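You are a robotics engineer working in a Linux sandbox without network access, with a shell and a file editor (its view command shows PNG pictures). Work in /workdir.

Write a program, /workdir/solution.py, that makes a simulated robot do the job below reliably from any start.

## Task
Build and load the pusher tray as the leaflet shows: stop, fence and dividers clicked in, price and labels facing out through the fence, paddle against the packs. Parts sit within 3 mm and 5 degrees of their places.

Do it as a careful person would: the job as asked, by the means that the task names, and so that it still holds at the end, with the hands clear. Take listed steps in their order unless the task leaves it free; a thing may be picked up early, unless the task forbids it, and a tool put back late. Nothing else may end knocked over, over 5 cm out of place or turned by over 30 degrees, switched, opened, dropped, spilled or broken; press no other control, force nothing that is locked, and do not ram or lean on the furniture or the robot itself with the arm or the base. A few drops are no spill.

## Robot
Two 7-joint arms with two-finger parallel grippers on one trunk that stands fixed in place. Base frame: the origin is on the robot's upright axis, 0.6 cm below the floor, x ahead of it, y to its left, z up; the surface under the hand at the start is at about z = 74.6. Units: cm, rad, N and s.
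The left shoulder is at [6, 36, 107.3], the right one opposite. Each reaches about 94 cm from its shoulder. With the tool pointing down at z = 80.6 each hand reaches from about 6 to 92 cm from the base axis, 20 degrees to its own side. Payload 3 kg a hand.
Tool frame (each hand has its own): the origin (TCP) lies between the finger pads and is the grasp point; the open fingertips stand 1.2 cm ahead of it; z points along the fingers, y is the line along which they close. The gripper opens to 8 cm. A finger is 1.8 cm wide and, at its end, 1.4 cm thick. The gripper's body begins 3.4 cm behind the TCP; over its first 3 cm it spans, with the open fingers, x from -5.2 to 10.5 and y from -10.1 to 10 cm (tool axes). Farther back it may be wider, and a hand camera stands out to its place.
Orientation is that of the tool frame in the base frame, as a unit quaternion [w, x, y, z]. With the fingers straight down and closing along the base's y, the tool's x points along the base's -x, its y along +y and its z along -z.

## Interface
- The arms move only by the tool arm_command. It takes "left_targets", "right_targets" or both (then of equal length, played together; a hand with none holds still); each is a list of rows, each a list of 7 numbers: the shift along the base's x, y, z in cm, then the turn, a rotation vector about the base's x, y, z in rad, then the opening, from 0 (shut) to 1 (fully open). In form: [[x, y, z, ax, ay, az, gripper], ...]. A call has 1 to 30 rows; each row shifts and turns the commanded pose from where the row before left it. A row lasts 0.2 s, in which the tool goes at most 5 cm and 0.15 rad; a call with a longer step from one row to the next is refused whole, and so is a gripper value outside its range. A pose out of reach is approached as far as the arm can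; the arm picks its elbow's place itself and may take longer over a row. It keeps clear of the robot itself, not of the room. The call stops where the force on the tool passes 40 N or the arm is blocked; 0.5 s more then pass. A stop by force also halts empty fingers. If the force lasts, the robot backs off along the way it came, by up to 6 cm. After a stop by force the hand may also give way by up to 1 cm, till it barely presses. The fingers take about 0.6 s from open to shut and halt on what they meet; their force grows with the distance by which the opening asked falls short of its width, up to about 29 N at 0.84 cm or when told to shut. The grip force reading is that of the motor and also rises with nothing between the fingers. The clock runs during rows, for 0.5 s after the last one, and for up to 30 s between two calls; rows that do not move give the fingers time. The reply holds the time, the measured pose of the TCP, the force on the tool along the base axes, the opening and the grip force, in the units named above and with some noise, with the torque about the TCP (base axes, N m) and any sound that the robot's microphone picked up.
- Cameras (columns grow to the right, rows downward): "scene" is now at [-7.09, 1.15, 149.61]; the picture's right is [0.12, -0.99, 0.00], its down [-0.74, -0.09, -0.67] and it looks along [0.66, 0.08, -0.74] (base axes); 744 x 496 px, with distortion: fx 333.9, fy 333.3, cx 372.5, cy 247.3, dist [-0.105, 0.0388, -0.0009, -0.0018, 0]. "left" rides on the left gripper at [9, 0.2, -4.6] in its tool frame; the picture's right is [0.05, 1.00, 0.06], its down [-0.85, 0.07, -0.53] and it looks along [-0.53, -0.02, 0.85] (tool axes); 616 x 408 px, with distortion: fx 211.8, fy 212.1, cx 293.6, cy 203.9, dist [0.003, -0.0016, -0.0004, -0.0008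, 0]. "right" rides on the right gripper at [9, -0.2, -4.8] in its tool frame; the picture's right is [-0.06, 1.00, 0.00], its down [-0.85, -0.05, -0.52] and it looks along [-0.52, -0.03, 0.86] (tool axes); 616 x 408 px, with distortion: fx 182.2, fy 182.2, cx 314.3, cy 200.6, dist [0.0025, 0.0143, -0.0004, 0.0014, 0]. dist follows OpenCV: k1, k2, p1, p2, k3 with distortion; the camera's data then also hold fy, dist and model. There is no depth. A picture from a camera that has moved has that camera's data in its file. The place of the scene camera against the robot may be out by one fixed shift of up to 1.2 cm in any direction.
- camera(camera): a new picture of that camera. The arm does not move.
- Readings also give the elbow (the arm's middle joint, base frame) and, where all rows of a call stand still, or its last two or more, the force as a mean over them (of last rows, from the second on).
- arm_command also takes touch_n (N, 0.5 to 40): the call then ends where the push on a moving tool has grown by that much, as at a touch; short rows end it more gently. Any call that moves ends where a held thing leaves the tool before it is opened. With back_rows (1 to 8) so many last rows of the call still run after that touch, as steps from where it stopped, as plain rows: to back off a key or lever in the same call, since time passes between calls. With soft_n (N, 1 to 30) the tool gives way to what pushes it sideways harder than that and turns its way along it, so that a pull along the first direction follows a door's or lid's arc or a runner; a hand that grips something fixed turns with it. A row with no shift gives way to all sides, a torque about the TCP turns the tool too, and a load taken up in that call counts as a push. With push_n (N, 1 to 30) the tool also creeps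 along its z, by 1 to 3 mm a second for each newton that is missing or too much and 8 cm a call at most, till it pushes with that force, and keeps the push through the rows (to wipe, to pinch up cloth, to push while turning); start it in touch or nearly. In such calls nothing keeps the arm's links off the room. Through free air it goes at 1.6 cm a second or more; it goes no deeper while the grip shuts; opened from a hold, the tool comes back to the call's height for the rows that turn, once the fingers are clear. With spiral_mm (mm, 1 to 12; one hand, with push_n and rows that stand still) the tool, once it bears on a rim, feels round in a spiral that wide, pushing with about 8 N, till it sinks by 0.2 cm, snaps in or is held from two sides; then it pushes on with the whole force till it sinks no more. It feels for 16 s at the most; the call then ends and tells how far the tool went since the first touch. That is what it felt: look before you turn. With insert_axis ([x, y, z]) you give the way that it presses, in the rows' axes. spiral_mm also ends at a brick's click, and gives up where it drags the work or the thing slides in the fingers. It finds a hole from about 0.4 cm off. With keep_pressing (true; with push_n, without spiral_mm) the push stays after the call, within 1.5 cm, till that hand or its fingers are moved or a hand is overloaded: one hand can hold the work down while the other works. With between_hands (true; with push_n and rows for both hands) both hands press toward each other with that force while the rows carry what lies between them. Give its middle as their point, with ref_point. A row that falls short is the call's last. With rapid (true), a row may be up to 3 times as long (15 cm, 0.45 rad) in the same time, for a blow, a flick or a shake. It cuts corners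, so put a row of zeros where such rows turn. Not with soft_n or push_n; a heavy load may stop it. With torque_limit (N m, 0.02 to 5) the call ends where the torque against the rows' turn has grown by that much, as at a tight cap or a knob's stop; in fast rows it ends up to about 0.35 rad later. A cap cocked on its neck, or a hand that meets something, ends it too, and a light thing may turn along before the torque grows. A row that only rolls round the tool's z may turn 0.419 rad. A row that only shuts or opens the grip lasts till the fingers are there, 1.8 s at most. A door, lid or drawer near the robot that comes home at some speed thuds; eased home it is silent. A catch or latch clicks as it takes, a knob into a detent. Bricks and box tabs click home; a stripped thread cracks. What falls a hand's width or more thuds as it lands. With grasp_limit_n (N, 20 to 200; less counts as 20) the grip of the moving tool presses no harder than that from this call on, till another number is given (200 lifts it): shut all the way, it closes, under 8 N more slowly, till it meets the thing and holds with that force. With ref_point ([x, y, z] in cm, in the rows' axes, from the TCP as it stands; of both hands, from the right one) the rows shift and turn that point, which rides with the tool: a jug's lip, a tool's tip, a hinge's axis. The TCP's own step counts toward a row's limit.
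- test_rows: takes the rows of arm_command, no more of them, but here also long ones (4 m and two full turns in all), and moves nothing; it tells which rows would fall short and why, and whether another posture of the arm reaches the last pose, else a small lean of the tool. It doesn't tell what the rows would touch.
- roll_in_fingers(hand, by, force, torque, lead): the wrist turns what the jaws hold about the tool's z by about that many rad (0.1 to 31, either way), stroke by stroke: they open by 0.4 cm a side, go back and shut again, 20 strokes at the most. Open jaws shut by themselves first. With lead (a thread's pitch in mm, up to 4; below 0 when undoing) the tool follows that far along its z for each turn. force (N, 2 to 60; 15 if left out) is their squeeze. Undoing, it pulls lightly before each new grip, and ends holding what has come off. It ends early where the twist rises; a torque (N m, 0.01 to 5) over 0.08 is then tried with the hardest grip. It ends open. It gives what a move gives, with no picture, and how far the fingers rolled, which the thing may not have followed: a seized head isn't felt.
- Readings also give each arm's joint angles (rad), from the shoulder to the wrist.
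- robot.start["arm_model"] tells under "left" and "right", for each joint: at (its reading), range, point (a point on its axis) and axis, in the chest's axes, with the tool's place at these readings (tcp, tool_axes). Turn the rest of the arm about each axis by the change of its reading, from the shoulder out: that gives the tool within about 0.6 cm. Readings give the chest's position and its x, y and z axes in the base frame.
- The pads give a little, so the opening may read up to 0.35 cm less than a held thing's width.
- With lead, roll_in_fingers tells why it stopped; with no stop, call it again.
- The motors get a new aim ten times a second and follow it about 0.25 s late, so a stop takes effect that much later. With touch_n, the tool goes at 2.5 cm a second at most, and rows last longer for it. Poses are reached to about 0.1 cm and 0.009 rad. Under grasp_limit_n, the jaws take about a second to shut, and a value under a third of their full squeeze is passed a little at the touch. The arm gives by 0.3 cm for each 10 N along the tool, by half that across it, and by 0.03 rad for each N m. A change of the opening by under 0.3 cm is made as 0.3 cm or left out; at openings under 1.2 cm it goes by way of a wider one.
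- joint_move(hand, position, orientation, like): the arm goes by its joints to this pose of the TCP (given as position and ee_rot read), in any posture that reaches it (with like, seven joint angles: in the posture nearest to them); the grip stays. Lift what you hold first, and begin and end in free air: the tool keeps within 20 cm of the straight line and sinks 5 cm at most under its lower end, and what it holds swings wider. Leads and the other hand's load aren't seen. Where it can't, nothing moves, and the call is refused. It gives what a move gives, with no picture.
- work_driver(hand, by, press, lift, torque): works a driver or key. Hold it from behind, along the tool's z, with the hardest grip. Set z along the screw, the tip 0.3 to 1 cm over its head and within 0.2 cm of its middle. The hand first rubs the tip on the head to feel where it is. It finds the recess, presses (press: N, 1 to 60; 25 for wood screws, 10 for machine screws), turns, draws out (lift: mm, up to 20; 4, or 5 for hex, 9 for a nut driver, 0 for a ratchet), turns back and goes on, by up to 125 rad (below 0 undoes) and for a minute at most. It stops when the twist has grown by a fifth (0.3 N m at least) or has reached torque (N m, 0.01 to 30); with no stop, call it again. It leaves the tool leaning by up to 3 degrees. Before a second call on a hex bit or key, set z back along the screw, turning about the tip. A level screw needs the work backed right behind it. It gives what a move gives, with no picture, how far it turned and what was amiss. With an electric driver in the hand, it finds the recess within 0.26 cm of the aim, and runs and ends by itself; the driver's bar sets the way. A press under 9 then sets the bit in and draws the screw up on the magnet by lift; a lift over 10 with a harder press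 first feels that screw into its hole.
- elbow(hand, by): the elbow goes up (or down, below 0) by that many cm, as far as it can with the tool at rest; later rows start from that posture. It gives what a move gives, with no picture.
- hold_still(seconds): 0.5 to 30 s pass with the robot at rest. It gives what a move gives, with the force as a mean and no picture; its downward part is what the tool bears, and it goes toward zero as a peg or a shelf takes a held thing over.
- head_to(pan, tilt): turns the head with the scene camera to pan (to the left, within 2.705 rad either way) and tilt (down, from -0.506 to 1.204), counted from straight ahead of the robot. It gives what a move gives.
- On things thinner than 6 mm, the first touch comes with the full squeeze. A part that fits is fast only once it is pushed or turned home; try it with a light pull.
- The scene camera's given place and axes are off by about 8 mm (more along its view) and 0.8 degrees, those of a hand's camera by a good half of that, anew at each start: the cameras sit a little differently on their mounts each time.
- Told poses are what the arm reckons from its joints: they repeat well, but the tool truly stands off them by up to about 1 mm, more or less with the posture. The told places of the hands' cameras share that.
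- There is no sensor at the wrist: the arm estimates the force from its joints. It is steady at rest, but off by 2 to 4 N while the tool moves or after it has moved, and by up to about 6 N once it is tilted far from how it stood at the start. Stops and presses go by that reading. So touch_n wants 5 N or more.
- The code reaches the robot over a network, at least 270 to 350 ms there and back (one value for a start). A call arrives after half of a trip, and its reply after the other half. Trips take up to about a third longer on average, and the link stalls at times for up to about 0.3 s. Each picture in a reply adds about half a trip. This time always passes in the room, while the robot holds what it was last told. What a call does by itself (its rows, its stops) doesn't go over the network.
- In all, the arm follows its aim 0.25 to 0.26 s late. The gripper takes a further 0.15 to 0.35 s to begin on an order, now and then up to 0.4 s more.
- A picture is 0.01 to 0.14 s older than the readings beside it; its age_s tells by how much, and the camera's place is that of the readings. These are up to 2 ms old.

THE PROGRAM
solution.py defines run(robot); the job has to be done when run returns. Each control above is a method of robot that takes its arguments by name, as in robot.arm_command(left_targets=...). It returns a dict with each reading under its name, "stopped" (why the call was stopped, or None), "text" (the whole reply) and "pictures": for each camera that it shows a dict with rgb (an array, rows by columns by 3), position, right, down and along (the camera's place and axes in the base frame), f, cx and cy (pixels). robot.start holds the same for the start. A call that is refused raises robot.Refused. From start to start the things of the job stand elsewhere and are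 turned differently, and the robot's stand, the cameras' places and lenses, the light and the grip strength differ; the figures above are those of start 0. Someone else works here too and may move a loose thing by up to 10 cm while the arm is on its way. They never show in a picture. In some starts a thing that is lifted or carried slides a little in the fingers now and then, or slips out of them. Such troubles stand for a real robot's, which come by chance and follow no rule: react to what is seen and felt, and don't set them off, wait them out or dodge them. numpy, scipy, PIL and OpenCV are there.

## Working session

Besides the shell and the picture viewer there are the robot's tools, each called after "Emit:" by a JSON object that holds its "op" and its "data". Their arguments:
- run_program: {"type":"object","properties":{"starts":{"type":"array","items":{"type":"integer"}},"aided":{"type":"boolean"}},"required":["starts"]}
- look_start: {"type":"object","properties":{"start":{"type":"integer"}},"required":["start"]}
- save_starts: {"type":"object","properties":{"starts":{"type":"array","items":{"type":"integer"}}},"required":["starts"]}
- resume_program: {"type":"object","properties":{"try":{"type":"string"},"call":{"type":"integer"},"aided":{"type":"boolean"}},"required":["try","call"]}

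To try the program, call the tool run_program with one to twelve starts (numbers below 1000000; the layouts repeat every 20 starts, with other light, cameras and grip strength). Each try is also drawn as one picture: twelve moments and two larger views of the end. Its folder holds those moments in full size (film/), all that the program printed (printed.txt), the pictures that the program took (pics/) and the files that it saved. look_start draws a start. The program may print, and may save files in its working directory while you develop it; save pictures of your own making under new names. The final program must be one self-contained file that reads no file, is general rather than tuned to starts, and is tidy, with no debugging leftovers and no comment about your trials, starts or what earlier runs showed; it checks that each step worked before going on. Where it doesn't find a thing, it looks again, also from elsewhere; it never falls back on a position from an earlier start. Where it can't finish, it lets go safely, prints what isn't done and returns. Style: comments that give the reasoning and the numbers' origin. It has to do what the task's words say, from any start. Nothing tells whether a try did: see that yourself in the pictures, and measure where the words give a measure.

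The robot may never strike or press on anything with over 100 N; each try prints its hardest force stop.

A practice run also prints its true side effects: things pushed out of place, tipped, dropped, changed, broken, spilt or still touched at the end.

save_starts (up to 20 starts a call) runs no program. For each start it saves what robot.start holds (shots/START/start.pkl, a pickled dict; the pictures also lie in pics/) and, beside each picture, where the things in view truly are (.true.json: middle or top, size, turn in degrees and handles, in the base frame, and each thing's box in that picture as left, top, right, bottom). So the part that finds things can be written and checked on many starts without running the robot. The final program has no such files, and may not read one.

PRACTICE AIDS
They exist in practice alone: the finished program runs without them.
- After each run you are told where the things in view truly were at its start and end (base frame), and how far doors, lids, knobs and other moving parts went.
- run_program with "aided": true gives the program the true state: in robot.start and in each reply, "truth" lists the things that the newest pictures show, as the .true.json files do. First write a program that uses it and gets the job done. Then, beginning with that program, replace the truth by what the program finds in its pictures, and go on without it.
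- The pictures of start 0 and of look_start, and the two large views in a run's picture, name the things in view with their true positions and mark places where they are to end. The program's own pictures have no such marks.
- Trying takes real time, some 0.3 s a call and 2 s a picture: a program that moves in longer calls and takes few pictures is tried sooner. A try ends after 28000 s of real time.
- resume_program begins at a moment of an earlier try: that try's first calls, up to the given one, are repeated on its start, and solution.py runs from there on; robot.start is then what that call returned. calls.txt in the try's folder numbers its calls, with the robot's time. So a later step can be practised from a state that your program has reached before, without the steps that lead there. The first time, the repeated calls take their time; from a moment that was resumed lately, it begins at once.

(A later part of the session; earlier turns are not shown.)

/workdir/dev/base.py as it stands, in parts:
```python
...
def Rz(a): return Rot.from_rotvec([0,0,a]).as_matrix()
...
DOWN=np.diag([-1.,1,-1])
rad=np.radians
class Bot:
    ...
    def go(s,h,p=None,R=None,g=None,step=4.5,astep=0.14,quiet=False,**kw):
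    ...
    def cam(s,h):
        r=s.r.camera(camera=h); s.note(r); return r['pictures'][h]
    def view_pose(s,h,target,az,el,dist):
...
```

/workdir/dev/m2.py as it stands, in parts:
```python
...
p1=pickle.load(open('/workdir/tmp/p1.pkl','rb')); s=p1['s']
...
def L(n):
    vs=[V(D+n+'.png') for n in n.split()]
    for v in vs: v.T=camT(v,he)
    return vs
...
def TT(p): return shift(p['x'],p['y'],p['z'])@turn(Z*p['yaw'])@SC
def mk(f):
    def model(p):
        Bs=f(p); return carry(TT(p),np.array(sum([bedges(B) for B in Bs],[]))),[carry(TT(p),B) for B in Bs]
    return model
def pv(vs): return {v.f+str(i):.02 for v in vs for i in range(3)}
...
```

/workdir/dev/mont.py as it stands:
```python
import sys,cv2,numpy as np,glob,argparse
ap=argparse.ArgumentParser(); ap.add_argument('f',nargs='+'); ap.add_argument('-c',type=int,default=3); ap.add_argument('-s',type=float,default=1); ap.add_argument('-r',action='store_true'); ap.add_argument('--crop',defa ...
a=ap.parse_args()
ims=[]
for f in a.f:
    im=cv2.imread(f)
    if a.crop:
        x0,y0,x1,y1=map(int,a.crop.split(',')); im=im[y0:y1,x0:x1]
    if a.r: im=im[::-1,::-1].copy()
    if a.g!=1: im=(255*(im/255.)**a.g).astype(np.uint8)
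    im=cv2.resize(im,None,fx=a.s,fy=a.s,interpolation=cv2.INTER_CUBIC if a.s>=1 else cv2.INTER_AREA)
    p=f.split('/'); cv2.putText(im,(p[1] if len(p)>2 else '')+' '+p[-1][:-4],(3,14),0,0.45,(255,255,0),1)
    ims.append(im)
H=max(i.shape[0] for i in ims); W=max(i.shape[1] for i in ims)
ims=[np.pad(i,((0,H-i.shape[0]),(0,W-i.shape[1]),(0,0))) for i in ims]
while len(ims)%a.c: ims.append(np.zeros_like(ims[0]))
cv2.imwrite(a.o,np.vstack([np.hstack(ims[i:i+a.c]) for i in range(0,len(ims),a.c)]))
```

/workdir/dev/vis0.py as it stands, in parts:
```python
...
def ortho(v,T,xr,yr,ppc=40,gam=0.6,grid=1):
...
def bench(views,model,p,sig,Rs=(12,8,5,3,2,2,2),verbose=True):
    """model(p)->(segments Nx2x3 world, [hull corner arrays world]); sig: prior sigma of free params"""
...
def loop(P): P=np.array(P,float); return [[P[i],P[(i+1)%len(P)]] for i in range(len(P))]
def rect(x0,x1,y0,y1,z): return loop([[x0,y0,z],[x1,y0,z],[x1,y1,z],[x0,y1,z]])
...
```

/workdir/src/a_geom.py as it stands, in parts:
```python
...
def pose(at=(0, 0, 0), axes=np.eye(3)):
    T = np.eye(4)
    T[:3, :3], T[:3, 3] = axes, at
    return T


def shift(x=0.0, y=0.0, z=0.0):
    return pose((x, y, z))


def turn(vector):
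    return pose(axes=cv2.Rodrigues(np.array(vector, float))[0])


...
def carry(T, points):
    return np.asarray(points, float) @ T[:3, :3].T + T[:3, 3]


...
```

View /workdir/tmp/m2.png

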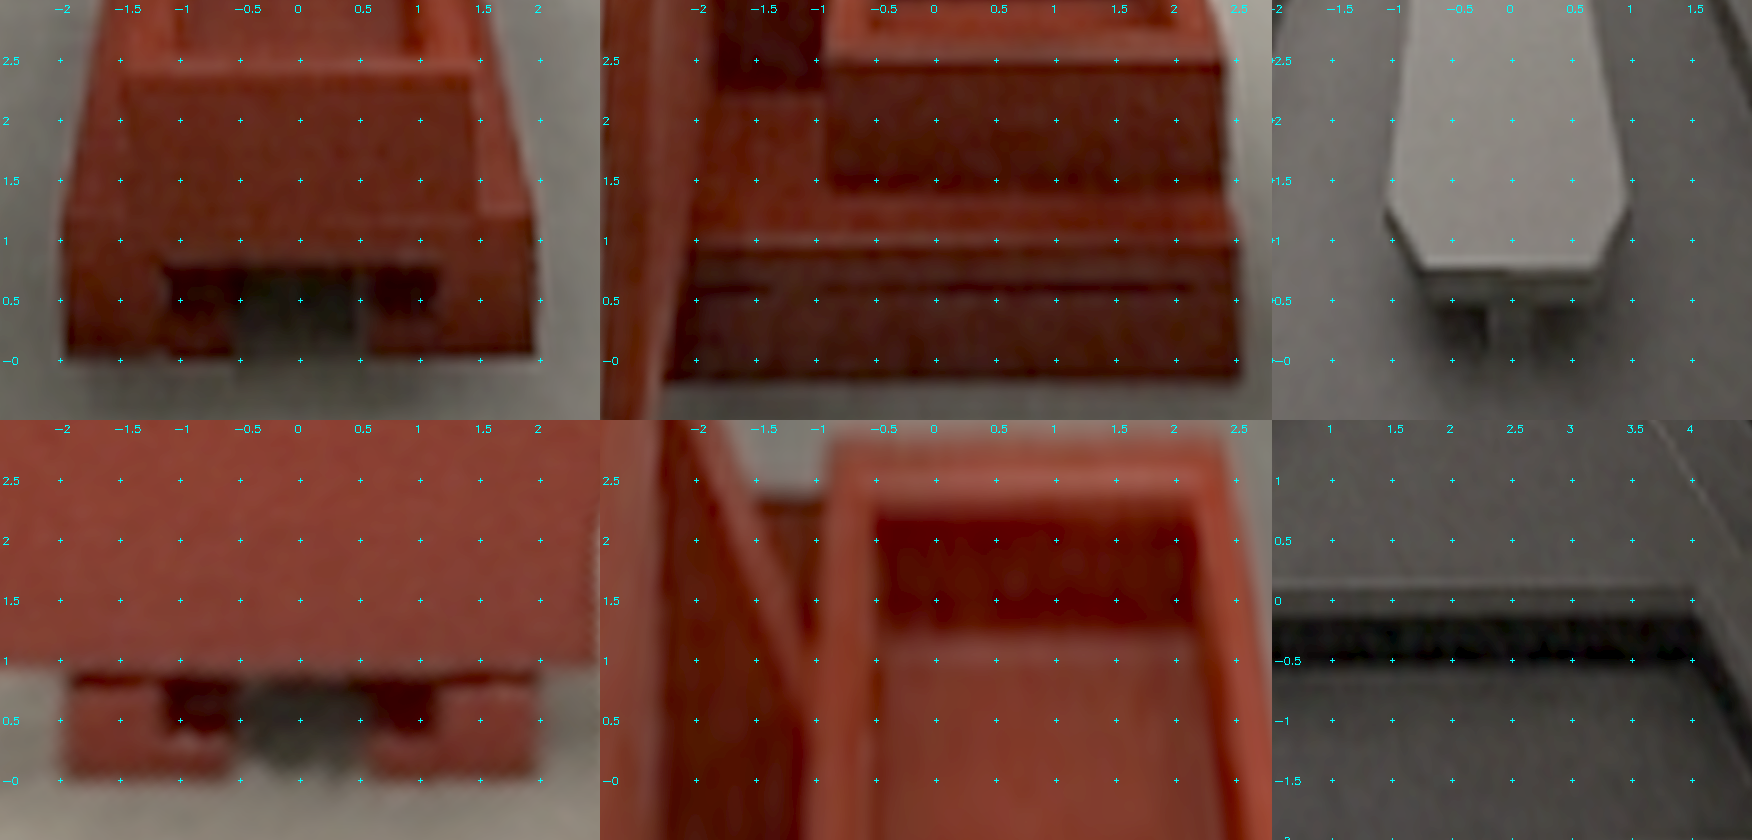

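View /workdir/tmp/m3.png

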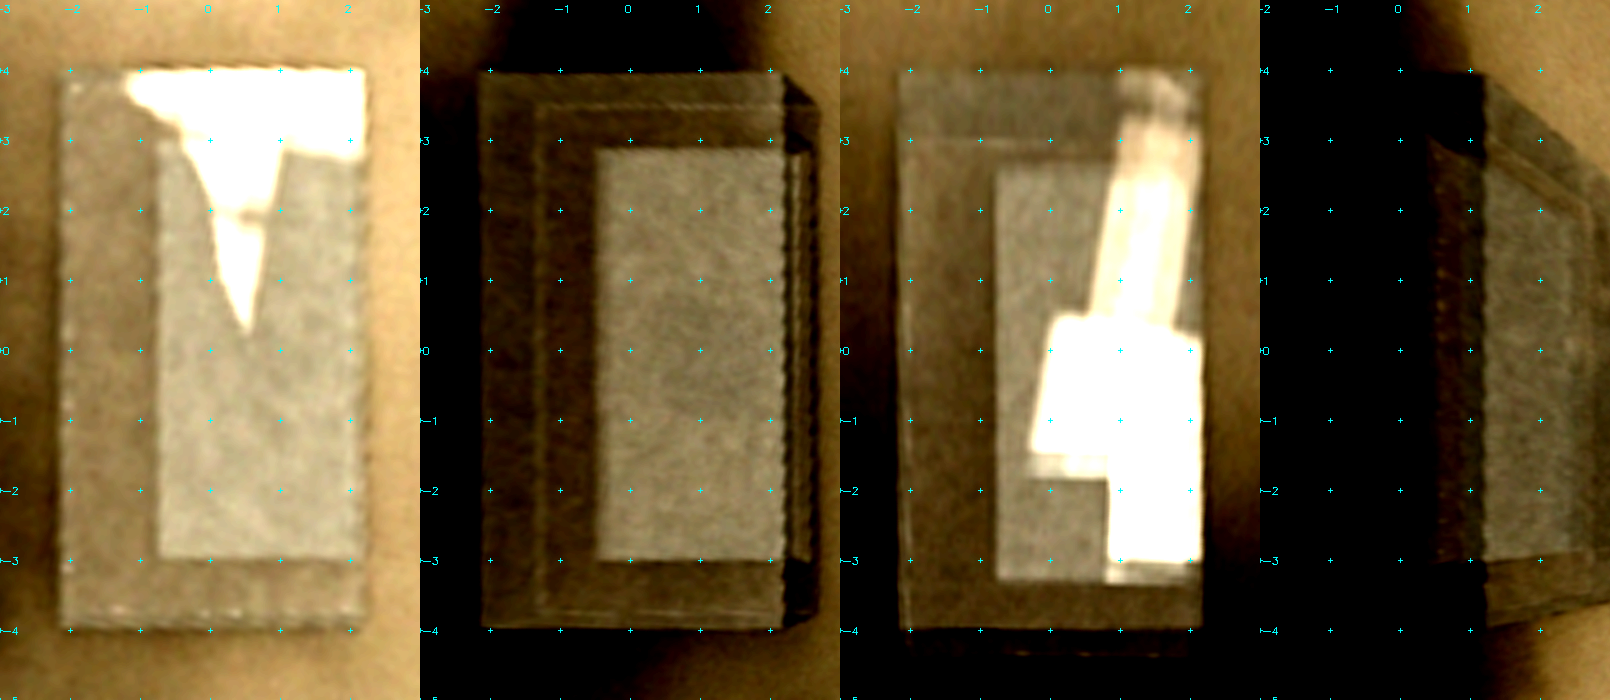

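```bash
cd /workdir
cat > dev/e3.py <<'EOF'
def run(robot):
    b=Bot(robot)
    z=73.13
    def view(h,t,az,el,d):
        p,R=b.view_pose(h,np.array(t,float),rad(az),rad(el),d)
        b.go(h,p,R,quiet=True); b.cam(h)
    b.go('right',[42,-25,100],Rz(0)@DOWN)
    P=np.array([56.7,20.3,z+6])
    view('left',P,26,88,22)
    view('left',P,26,58,17)
    view('left',P,26,25,19)
    b.go('left',[52,24,96],DOWN)
    view('left',P,-64,58,17)
    view('left',P,-64,35,20)
    b.go('left',[52,28,96],DOWN)
    P=np.array([54.1,33.5,z+6])
    view('left',P,-9,90,19)
    view('left',P,-9,58,16)
    view('left',P,-9,25,17)
    b.go('left',[52,35,96],Rz(-1)@DOWN)
    view('left',P,-99,58,16)
    view('left',P,-99,15,17)
    b.go('left',[52,35,96],Rz(-2)@DOWN)
    view('left',P,-189,50,17)
    b.go('left',[45,30,96],Rz(-2)@DOWN)
    C=np.array([44.5,21.4,z+3])
    view('left',C,-74,58,18)
    view('left',C,-74,35,19)
    view('left',C,16,58,18)
    view('left',C,16,35,17)
    b.go('left',[35,10,96],DOWN)
    view('left',[27.5,-4.1,z+3],-5,45,20)
    view('left',[28.2,3,z+3],-5,35,15)
    view('left',[28.4,5,z+3],-95,58,15)
    view('left',[28.4,5,z+3],-95,25,15)
    b.go('left',[40,10,100],Rz(-1.5)@DOWN)
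    view('left',[42,-25,104],-90,0,40)
    b.go('right',None,Rz(np.pi/2)@DOWN); b.cam('left')
    b.go('right',None,Rz(np.pi)@DOWN); b.cam('left')
    b.go('right',None,Rz(np.pi/2)@DOWN)
    b.go('right',None,Rz(0)@DOWN)
    b.go('right',None,Rz(-np.pi/2)@DOWN); b.cam('left')
    view('left',[42,-25,101],-90,0,17)
    for g in (0.5,0.2,0):
        b.go('right',g=g); b.cam('left'); b.cam('right')
    view('left',[42,-25,101],-90,0,24)
    b.go('right',None,Rz(0)@DOWN); b.cam('left')
    r=b.go('right',g=1); b.cam('left')
    b.go('right',None,Rz(-.7)@DOWN); b.cam('left')
    print(robot.test_rows(right_targets=[[10,0,0,0,0,0,1],[0,0,0,0,0,-2,1],[60,0,0,0,0,2,1]]))
    print(robot.test_rows(right_targets=[[10,0,0,0,0,0,1]])['text'])
    b.cam('scene')
EOF
cat dev/base.py dev/e3.py > solution.py
```

```text
(no output)
```

Emit:
{"op": "run_program", "data": {"starts": [1]}}

```text
start 1: the program ran to its end; ended at 111 s after 78 calls; force stops 0; side effects: none; picture: runs/004_start1/film.png
truly, at the start (base frame, cm): pusher track middle [44.3, -5.5, 74.1], turned -81.0 degrees; pusher paddle middle [63.8, -25.8, 76.7], turned -41.0 degrees; coil spring middle [41.6, -30.0, 75.1], turned 99.0 degrees; sprout price card middle [44.5, 21.4, 76.2], turned -74.0 degrees; slim sprout pack middle [56.7, 20.3, 77.8], turned 26.0 degrees; slim sprout pack middle [27.0, -22.2, 77.8], turned -92.0 degrees; slim sprout pack middle [54.1, 33.5, 77.8], turned -99.0 degrees; rear stop middle [52.4, -30.6, 73.9], turned 73.0 degrees; clear fence middle [38.5, 20.0, 73.7], turned 10.0 degrees; lane divider middle [27.5, -4.1, 75.8], turned -95.0 degrees; lane divider middle [32.4, -12.5, 75.8], turned -88.0 degrees; spring holder middle [41.6, -30.0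, 73.9], turned -81.0 degrees; card holder middle [44.4, 21.3, 73.9], turned -74.0 degrees; leaflet middle [74.7, 6.3, 85.7], turned -97.0 degrees
truly, at the end (base frame, cm): pusher track middle [44.3, -5.5, 74.1], turned -81.0 degrees; pusher paddle middle [63.8, -25.8, 76.7], turned -41.0 degrees; coil spring middle [41.6, -30.0, 75.1], turned 99.0 degrees; sprout price card middle [44.5, 21.4, 76.2], turned -74.0 degrees; slim sprout pack middle [56.7, 20.3, 77.8], turned 26.0 degrees; slim sprout pack middle [27.0, -22.2, 77.8], turned -92.0 degrees; slim sprout pack middle [54.1, 33.5, 77.8], turned -99.0 degrees; rear stop middle [52.4, -30.6, 73.9], turned 73.0 degrees; clear fence middle [38.5, 20.0, 73.7], turned 10.0 degrees; lane divider middle [27.5, -4.1, 75.8], turned -95.0 degrees; lane divider middle [32.4, -12.5, 75.8], turned -88.0 degrees; spring holder middle [41.6, -30.0, 73.9], turned -81.0 degrees; leaflet middle [74.7, 6.3, 85.7], turned -97.0 degrees; card holder middle [44.4, 21.3, 73.9], turned -74.0 degrees
go right t 1.7 at [ 42.04 -25.02  99.96] err [ 0.04 -0.02 -0.04] 0.2 F [0.9, -2.2, 0.4] w 8.0 0.1 stop None []
go left t 10.6 at [51.97 23.93 96.08] err [-0.03 -0.07  0.08] 0.4 F [2.4, -0.2, -2.4] w 8.0 0.0 stop None []
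go left t 18.2 at [52.03 28.01 95.98] err [ 0.03  0.01 -0.02] 0.5 F [1.7, 0.6, -2.1] w 8.0 0.0 stop None []
go left t 29.0 at [51.99 35.11 95.97] err [-0.01  0.11 -0.03] 0.7 F [3.1, -0.4, -2.6] w 8.0 0.1 stop None []
go left t 36.2 at [52.   35.06 96.02] err [0.   0.06 0.02] 0.2 F [0.2, -2.0, -2.8] w 8.0 0.0 stop None []
go left t 42.4 at [44.89 29.9  96.04] err [-0.11 -0.1   0.04] 0.4 F [1.7, -0.8, -1.8] w 8.0 0.1 stop None []
go left t 54.9 at [34.99 10.02 96.07] err [-0.01  0.02  0.07] 0.2 F [1.3, -0.2, -1.6] w 8.0 0.0 stop None []
go left t 68.2 at [ 39.98  10.03 100.02] err [-0.02  0.03  0.02] 0.4 F [1.9, -0.9, -1.8] w 8.0 0.0 stop None []
go right t 74.4 at [ 42.   -24.96 100.  ] err [-0.02  0.08  0.02] 0.0 F [0.3, -1.0, 0.7] w 8.0 0.0 stop None []
go right t 78.2 at [ 42.01 -24.99 100.  ] err [ 0.01 -0.03  0.  ] 0.4 F [-0.2, -0.6, 0.9] w 8.0 0.0 stop None []
go right t 82.1 at [ 42.02 -24.96 100.05] err [0.01 0.03 0.05] 0.5 F [0.5, 0.0, 0.9] w 8.0 0.0 stop None []
go right t 85.4 at [ 42.03 -24.95 100.04] err [ 0.01  0.01 -0.01] 0.1 F [-0.8, -0.9, 1.0] w 8.0 0.0 stop None []
go right t 88.6 at [ 42.02 -24.98  99.96] err [-0.01 -0.03 -0.08] 0.3 F [-0.4, -1.1, -1.6] w 8.0 0.1 stop None []
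go right t 93.1 at [ 42.   -24.97  99.97] err [-0.01  0.    0.  ] 0.1 F [0.9, -1.8, 0.3] w 4.02 0.1 stop None []
go right t 95.4 at [ 42.   -24.97  99.97] err [0. 0. 0.] 0.0 F [1.0, -2.0, 0.2] w 1.6 0.0 stop None []
go right t 97.9 at [ 42.   -24.97  99.97] err [0. 0. 0.] 0.0 F [1.1, -1.6, 0.0] w 0.0 29.6 stop None []
go right t 104.0 at [ 41.97 -24.99  99.98] err [-0.05 -0.06  0.01] 0.3 F [0.1, -0.6, 0.2] w 0.0 29.4 stop None []
go right t 106.4 at [ 41.97 -25.01  99.98] err [ 0.   -0.02  0.  ] 0.2 F [0.0, -0.6, 0.3] w 8.0 0.0 stop None []
go right t 108.7 at [ 41.99 -25.01  99.97] err [ 0.02  0.   -0.01] 0.3 F [0.5, -1.2, -0.1] w 8.0 0.1 stop None []
{'stopped': None, 'text': 'right hand would fall short: row 3 (row 3: the arm is stretched; short by 27.5 cm and 0.908 rad; no clear posture reaches the last pose from here)', 'right hand would fall short': 'row 3 (row 3: the arm is stretched; short by 27.5 cm and 0.908 rad; no clear posture reaches the last pose from here)', 'pictures': {}}
every row is in reach
```

```bash
cd /workdir && ls runs/004_start1/pics/*.png | xargs -n1 basename | tr '\n' ' ' | sed 's/.png//g'; python3 dev/mont.py -r -g 0.8 -c 5 -s 1.6 --crop 190,100,430,310 $(ls runs/004_start1/pics/*_left.png | sed -n 2,20p);  python3 dev/mont.py -r -g 0.8 -c 3 -s 0.9 $(ls runs/004_start1/pics/*_left.png | sed -n '21,25p;28,31p') -o tmp/m2.png
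```

```text
000_left 000_right 000_scene 003_left 006_left 008_left 012_left 014_left 018_left 020_left 023_left 027_left 029_left 033_left 037_left 039_left 042_left 044_left 048_left 050_left 053_left 055_left 059_left 062_left 064_left 070_left 072_left 074_left 075_right 078_left 079_right 081_left 082_right 085_left 087_left 090_left 092_left 095_scene 
```

View /workdir/tmp/m.png

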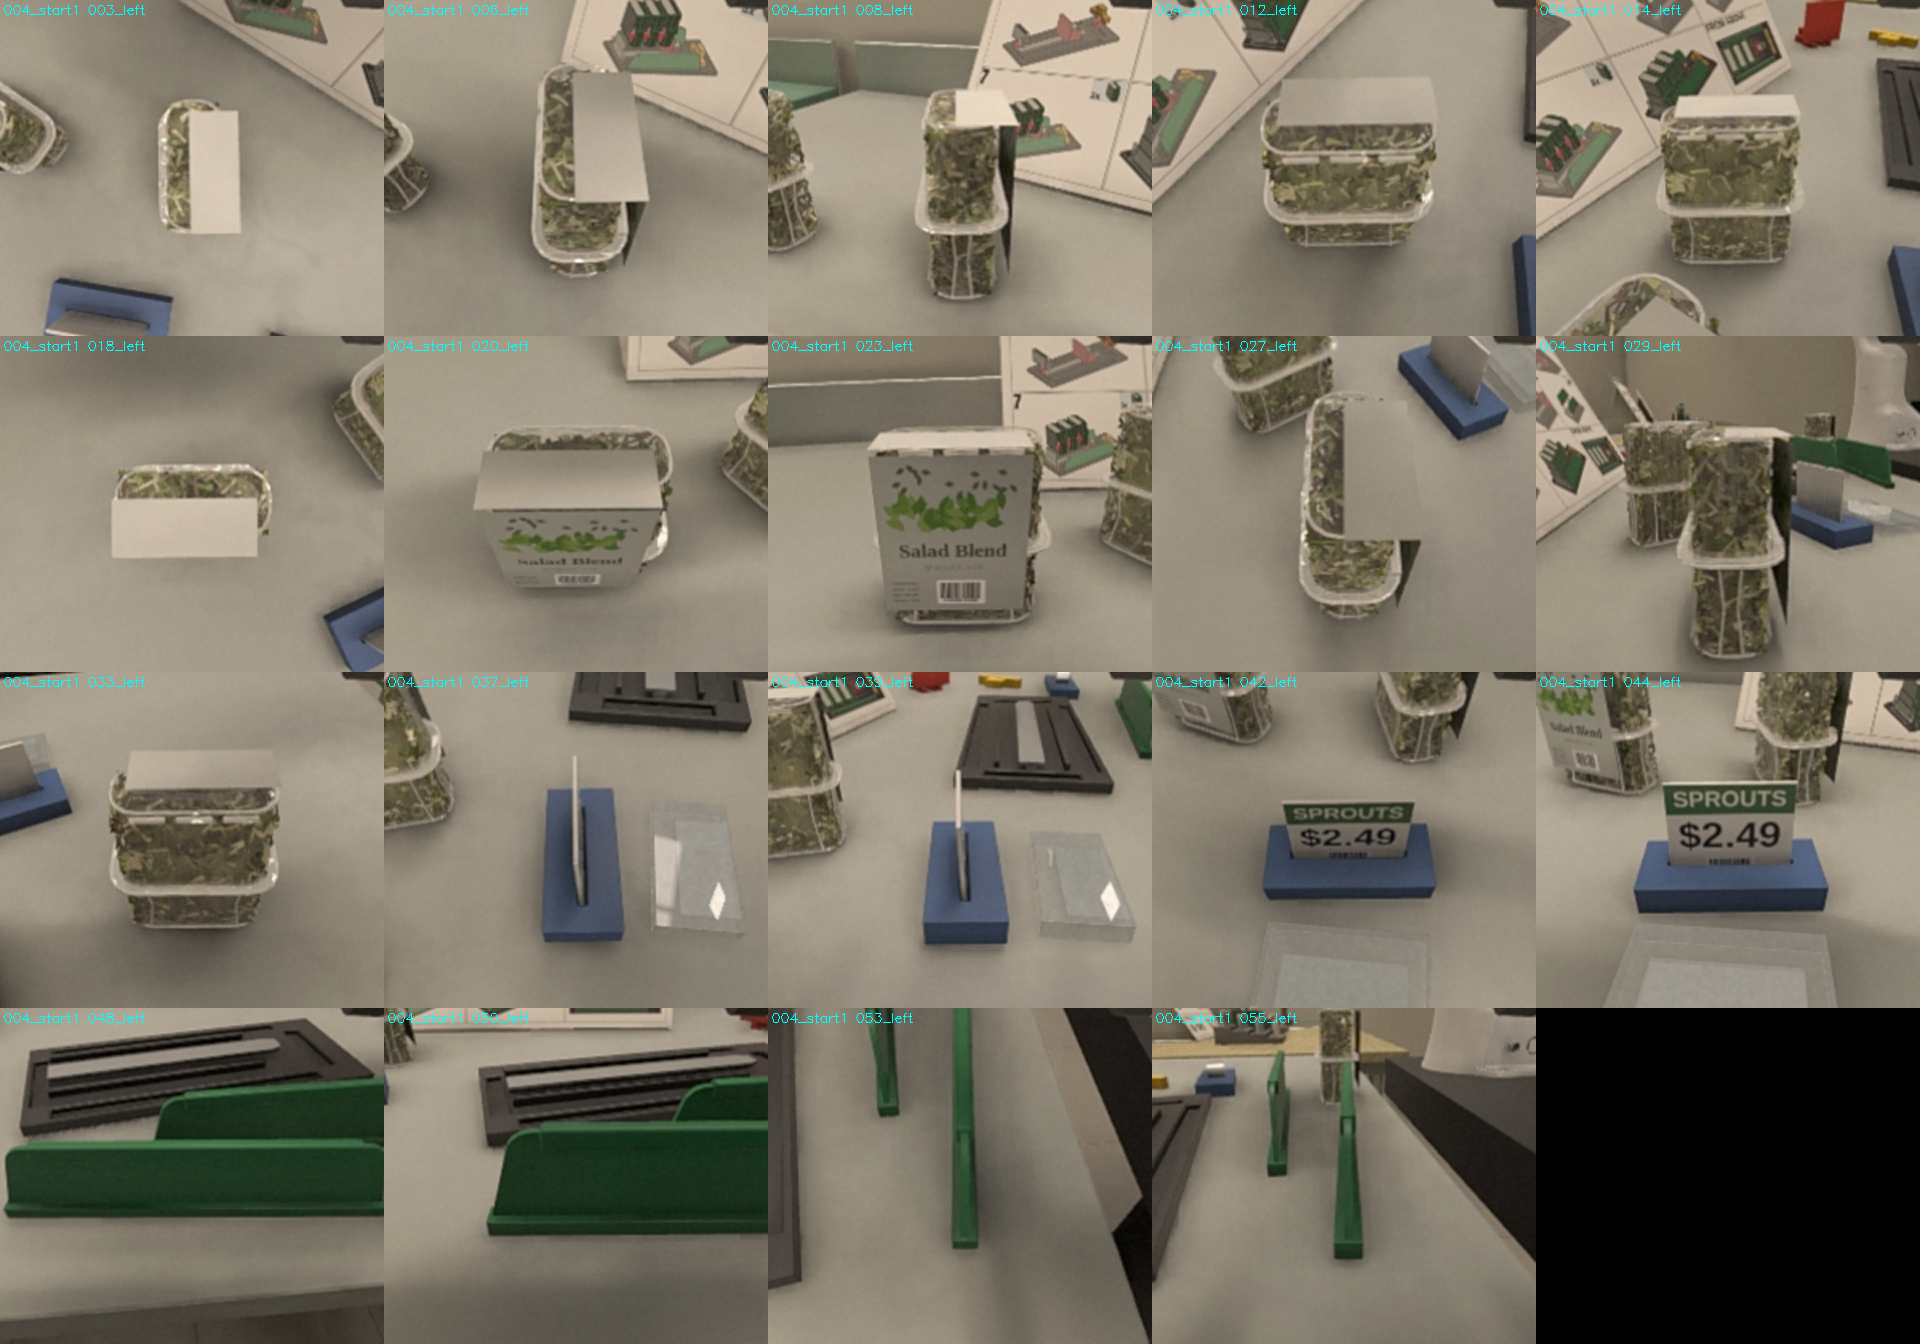

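View /workdir/tmp/m2.png

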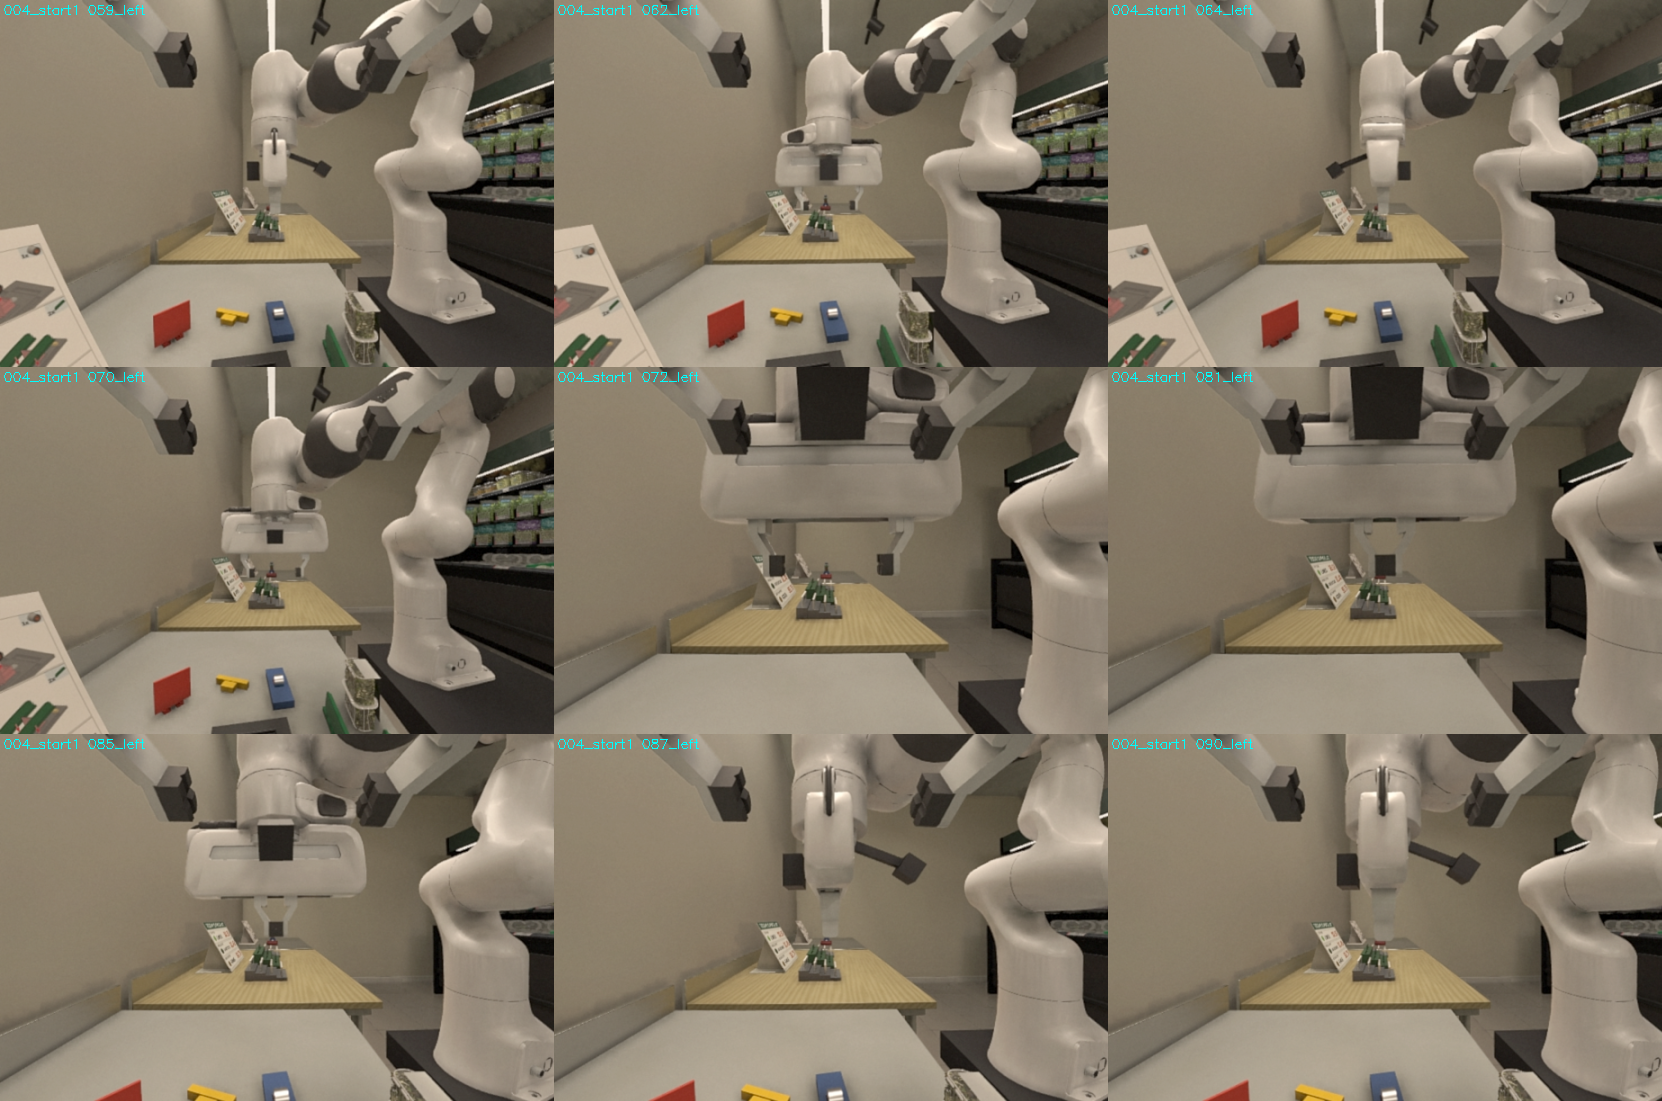

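```bash
cd /workdir && cat > dev/m3.py <<'EOF'
__name__='x'
exec(open('/workdir/dev/m2.py').read())
D='/workdir/runs/004_start1/pics/'
YZ=pose(axes=np.array([Y,Z,X]).T); XZ=pose(axes=np.array([X,Z,-Y]).T)
v=L('090_left 072_left 064_left 070_left')
H=shift(41.97,-25,99.98)
a=[ortho(v[0],H@shift(y=1.3)@XZ,(-12,7),(-2,10),45),ortho(v[1],H@shift(y=.9)@XZ,(-11,11),(-2,10),45)]
b=[ortho(v[2],H@XZ,(-25,13),(-2,32),22.5,grid=2),ortho(v[3],H@XZ,(-30,14),(-2,32),22.5,grid=2)]
cv2.imwrite('/workdir/tmp/m.png',np.vstack([np.hstack(a),np.hstack(b)]))
P1=TT(dict(x=56.7,y=20.3,z=73.13,yaw=26*DEG)); P2=TT(dict(x=54.1,y=33.5,z=73.13,yaw=-99*DEG))
for P,names in((P1,'003_left 006_left 008_left 012_left 014_left 044_left'),(P2,'018_left 020_left 023_left 027_left 029_left 033_left')):
    vs=L(names)
    def m(p):
        T=P@turn(Z*p['yaw'])
        S=rect(p['x0'],p['x1'],p['y0'],p['y1'],p['z'])+loop([[p['x0'],p['ly'],p['l0']],[p['x1'],p['ly'],p['l0']],[p['x1'],p['ly'],p['l1']],[p['x0'],p['ly'],p['l1']]])
        return carry(T,np.array(S)),[carry(T,box(3.9,(-2,2),(0,9.2))),carry(T,box((p['x0'],p['x1']),(p['y0'],p['y1']),(p['z']-.05,p['z'])))]
    p=dict(he,yaw=0,x0=-4.2,x1=3.3,y0=-2.3,y1=.6,z=9.5,ly=-2.25,l0=1,l1=9)
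    p=bench(vs,m,p,dict({k:.15 for k in p if k not in he},yaw=.02,**pv(vs)),Rs=(5,4,3,3,2,2))
a=[ortho(vs[0],P2@shift(z=9.4),(-5,5),(-3,8),45),ortho(vs[2],P2@shift(y=-2.25)@XZ,(-5,5),(-1,10),45),ortho(vs[4],P2@shift(-3.3)@YZ,(-3,3),(-1,10),45),ortho(L('014_left')[0],P1@shift(y=1.7)@XZ,(-5,5),(-1,10),45),ortho(L('008_left')[0],P1@shift(-3.3)@YZ,(-3,3),(-1,10),45)]
vs=L('037_left 039_left 042_left 044_left 027_left 003_left')
p=dict(he,x=44.4,y=21.3,z=73.13,yaw=-74*DEG,a=4.5,w=2,t=1.6)
p=bench(vs,mk(lambda p:[box(p['a'],p['w'],(0,p['t']))]),p,dict({k:.15 for k in p if k not in he},yaw=.02,**pv(vs)),Rs=(4,3,3,2,2))
C=TT(p); cv=vs
vs=L('048_left 050_left 053_left 055_left')
p=dict(he,x=27.5,y=-4.1,z=73.13,yaw=-95*DEG,w=.6,t=.8,b=8.7,bw=.35,b0=4.6,b1=5.4)
p=bench(vs,mk(lambda p:[box(11.5,p['w'],(0,p['t'])),box(p['b'],p['bw'],(p['b0'],p['b1']))]),p,dict({k:.15 for k in p if k not in he},yaw=.02,**pv(vs)),Rs=(4,3,3,2,2))
Dv=TT(p)
b=[ortho(vs[0],Dv@shift(y=-.25)@XZ,(-12,12),(-1,7),45),ortho(vs[3],Dv@shift(-9.5)@YZ,(-2,2),(-1,7),45),ortho(cv[3],C@XZ,(-5,5),(-1,7),45),ortho(cv[0],C@shift(z=1.6)@turn(Z*np.pi/2),(-2,2),(-4,4),45)]
cv2.imwrite('/workdir/tmp/m2.png',np.vstack([np.hstack(a),np.hstack(b)]))
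EOF
python3 dev/m3.py
```

```text
n 541 med 0.111 yaw=0.009(0.003) x0=-3.661(0.017) x1=3.297(0.032) y0=-2.348(0.015) y1=0.276(0.013) z=9.500(0.015) ly=-2.243(0.018) l0=1.003(0.149) l1=9.167(0.038)
n 607 med 0.332 yaw=-0.001(0.003) x0=-4.062(0.028) x1=3.291(0.020) y0=-2.468(0.014) y1=0.470(0.016) z=9.514(0.014) ly=-2.184(0.022) l0=0.780(0.038) l1=9.116(0.022)
n 840 med 0.116 x=44.376(0.011) y=21.303(0.013) z=73.216(0.021) yaw=-1.294(0.002) a=4.488(0.010) w=1.991(0.006) t=1.490(0.018)
n 1365 med 0.14 x=27.472(0.013) y=-4.078(0.023) z=73.221(0.022) yaw=-1.665(0.001) w=0.602(0.006) t=0.719(0.015) b=8.764(0.031) bw=0.337(0.007) b0=4.419(0.031) b1=5.253(0.014)
```

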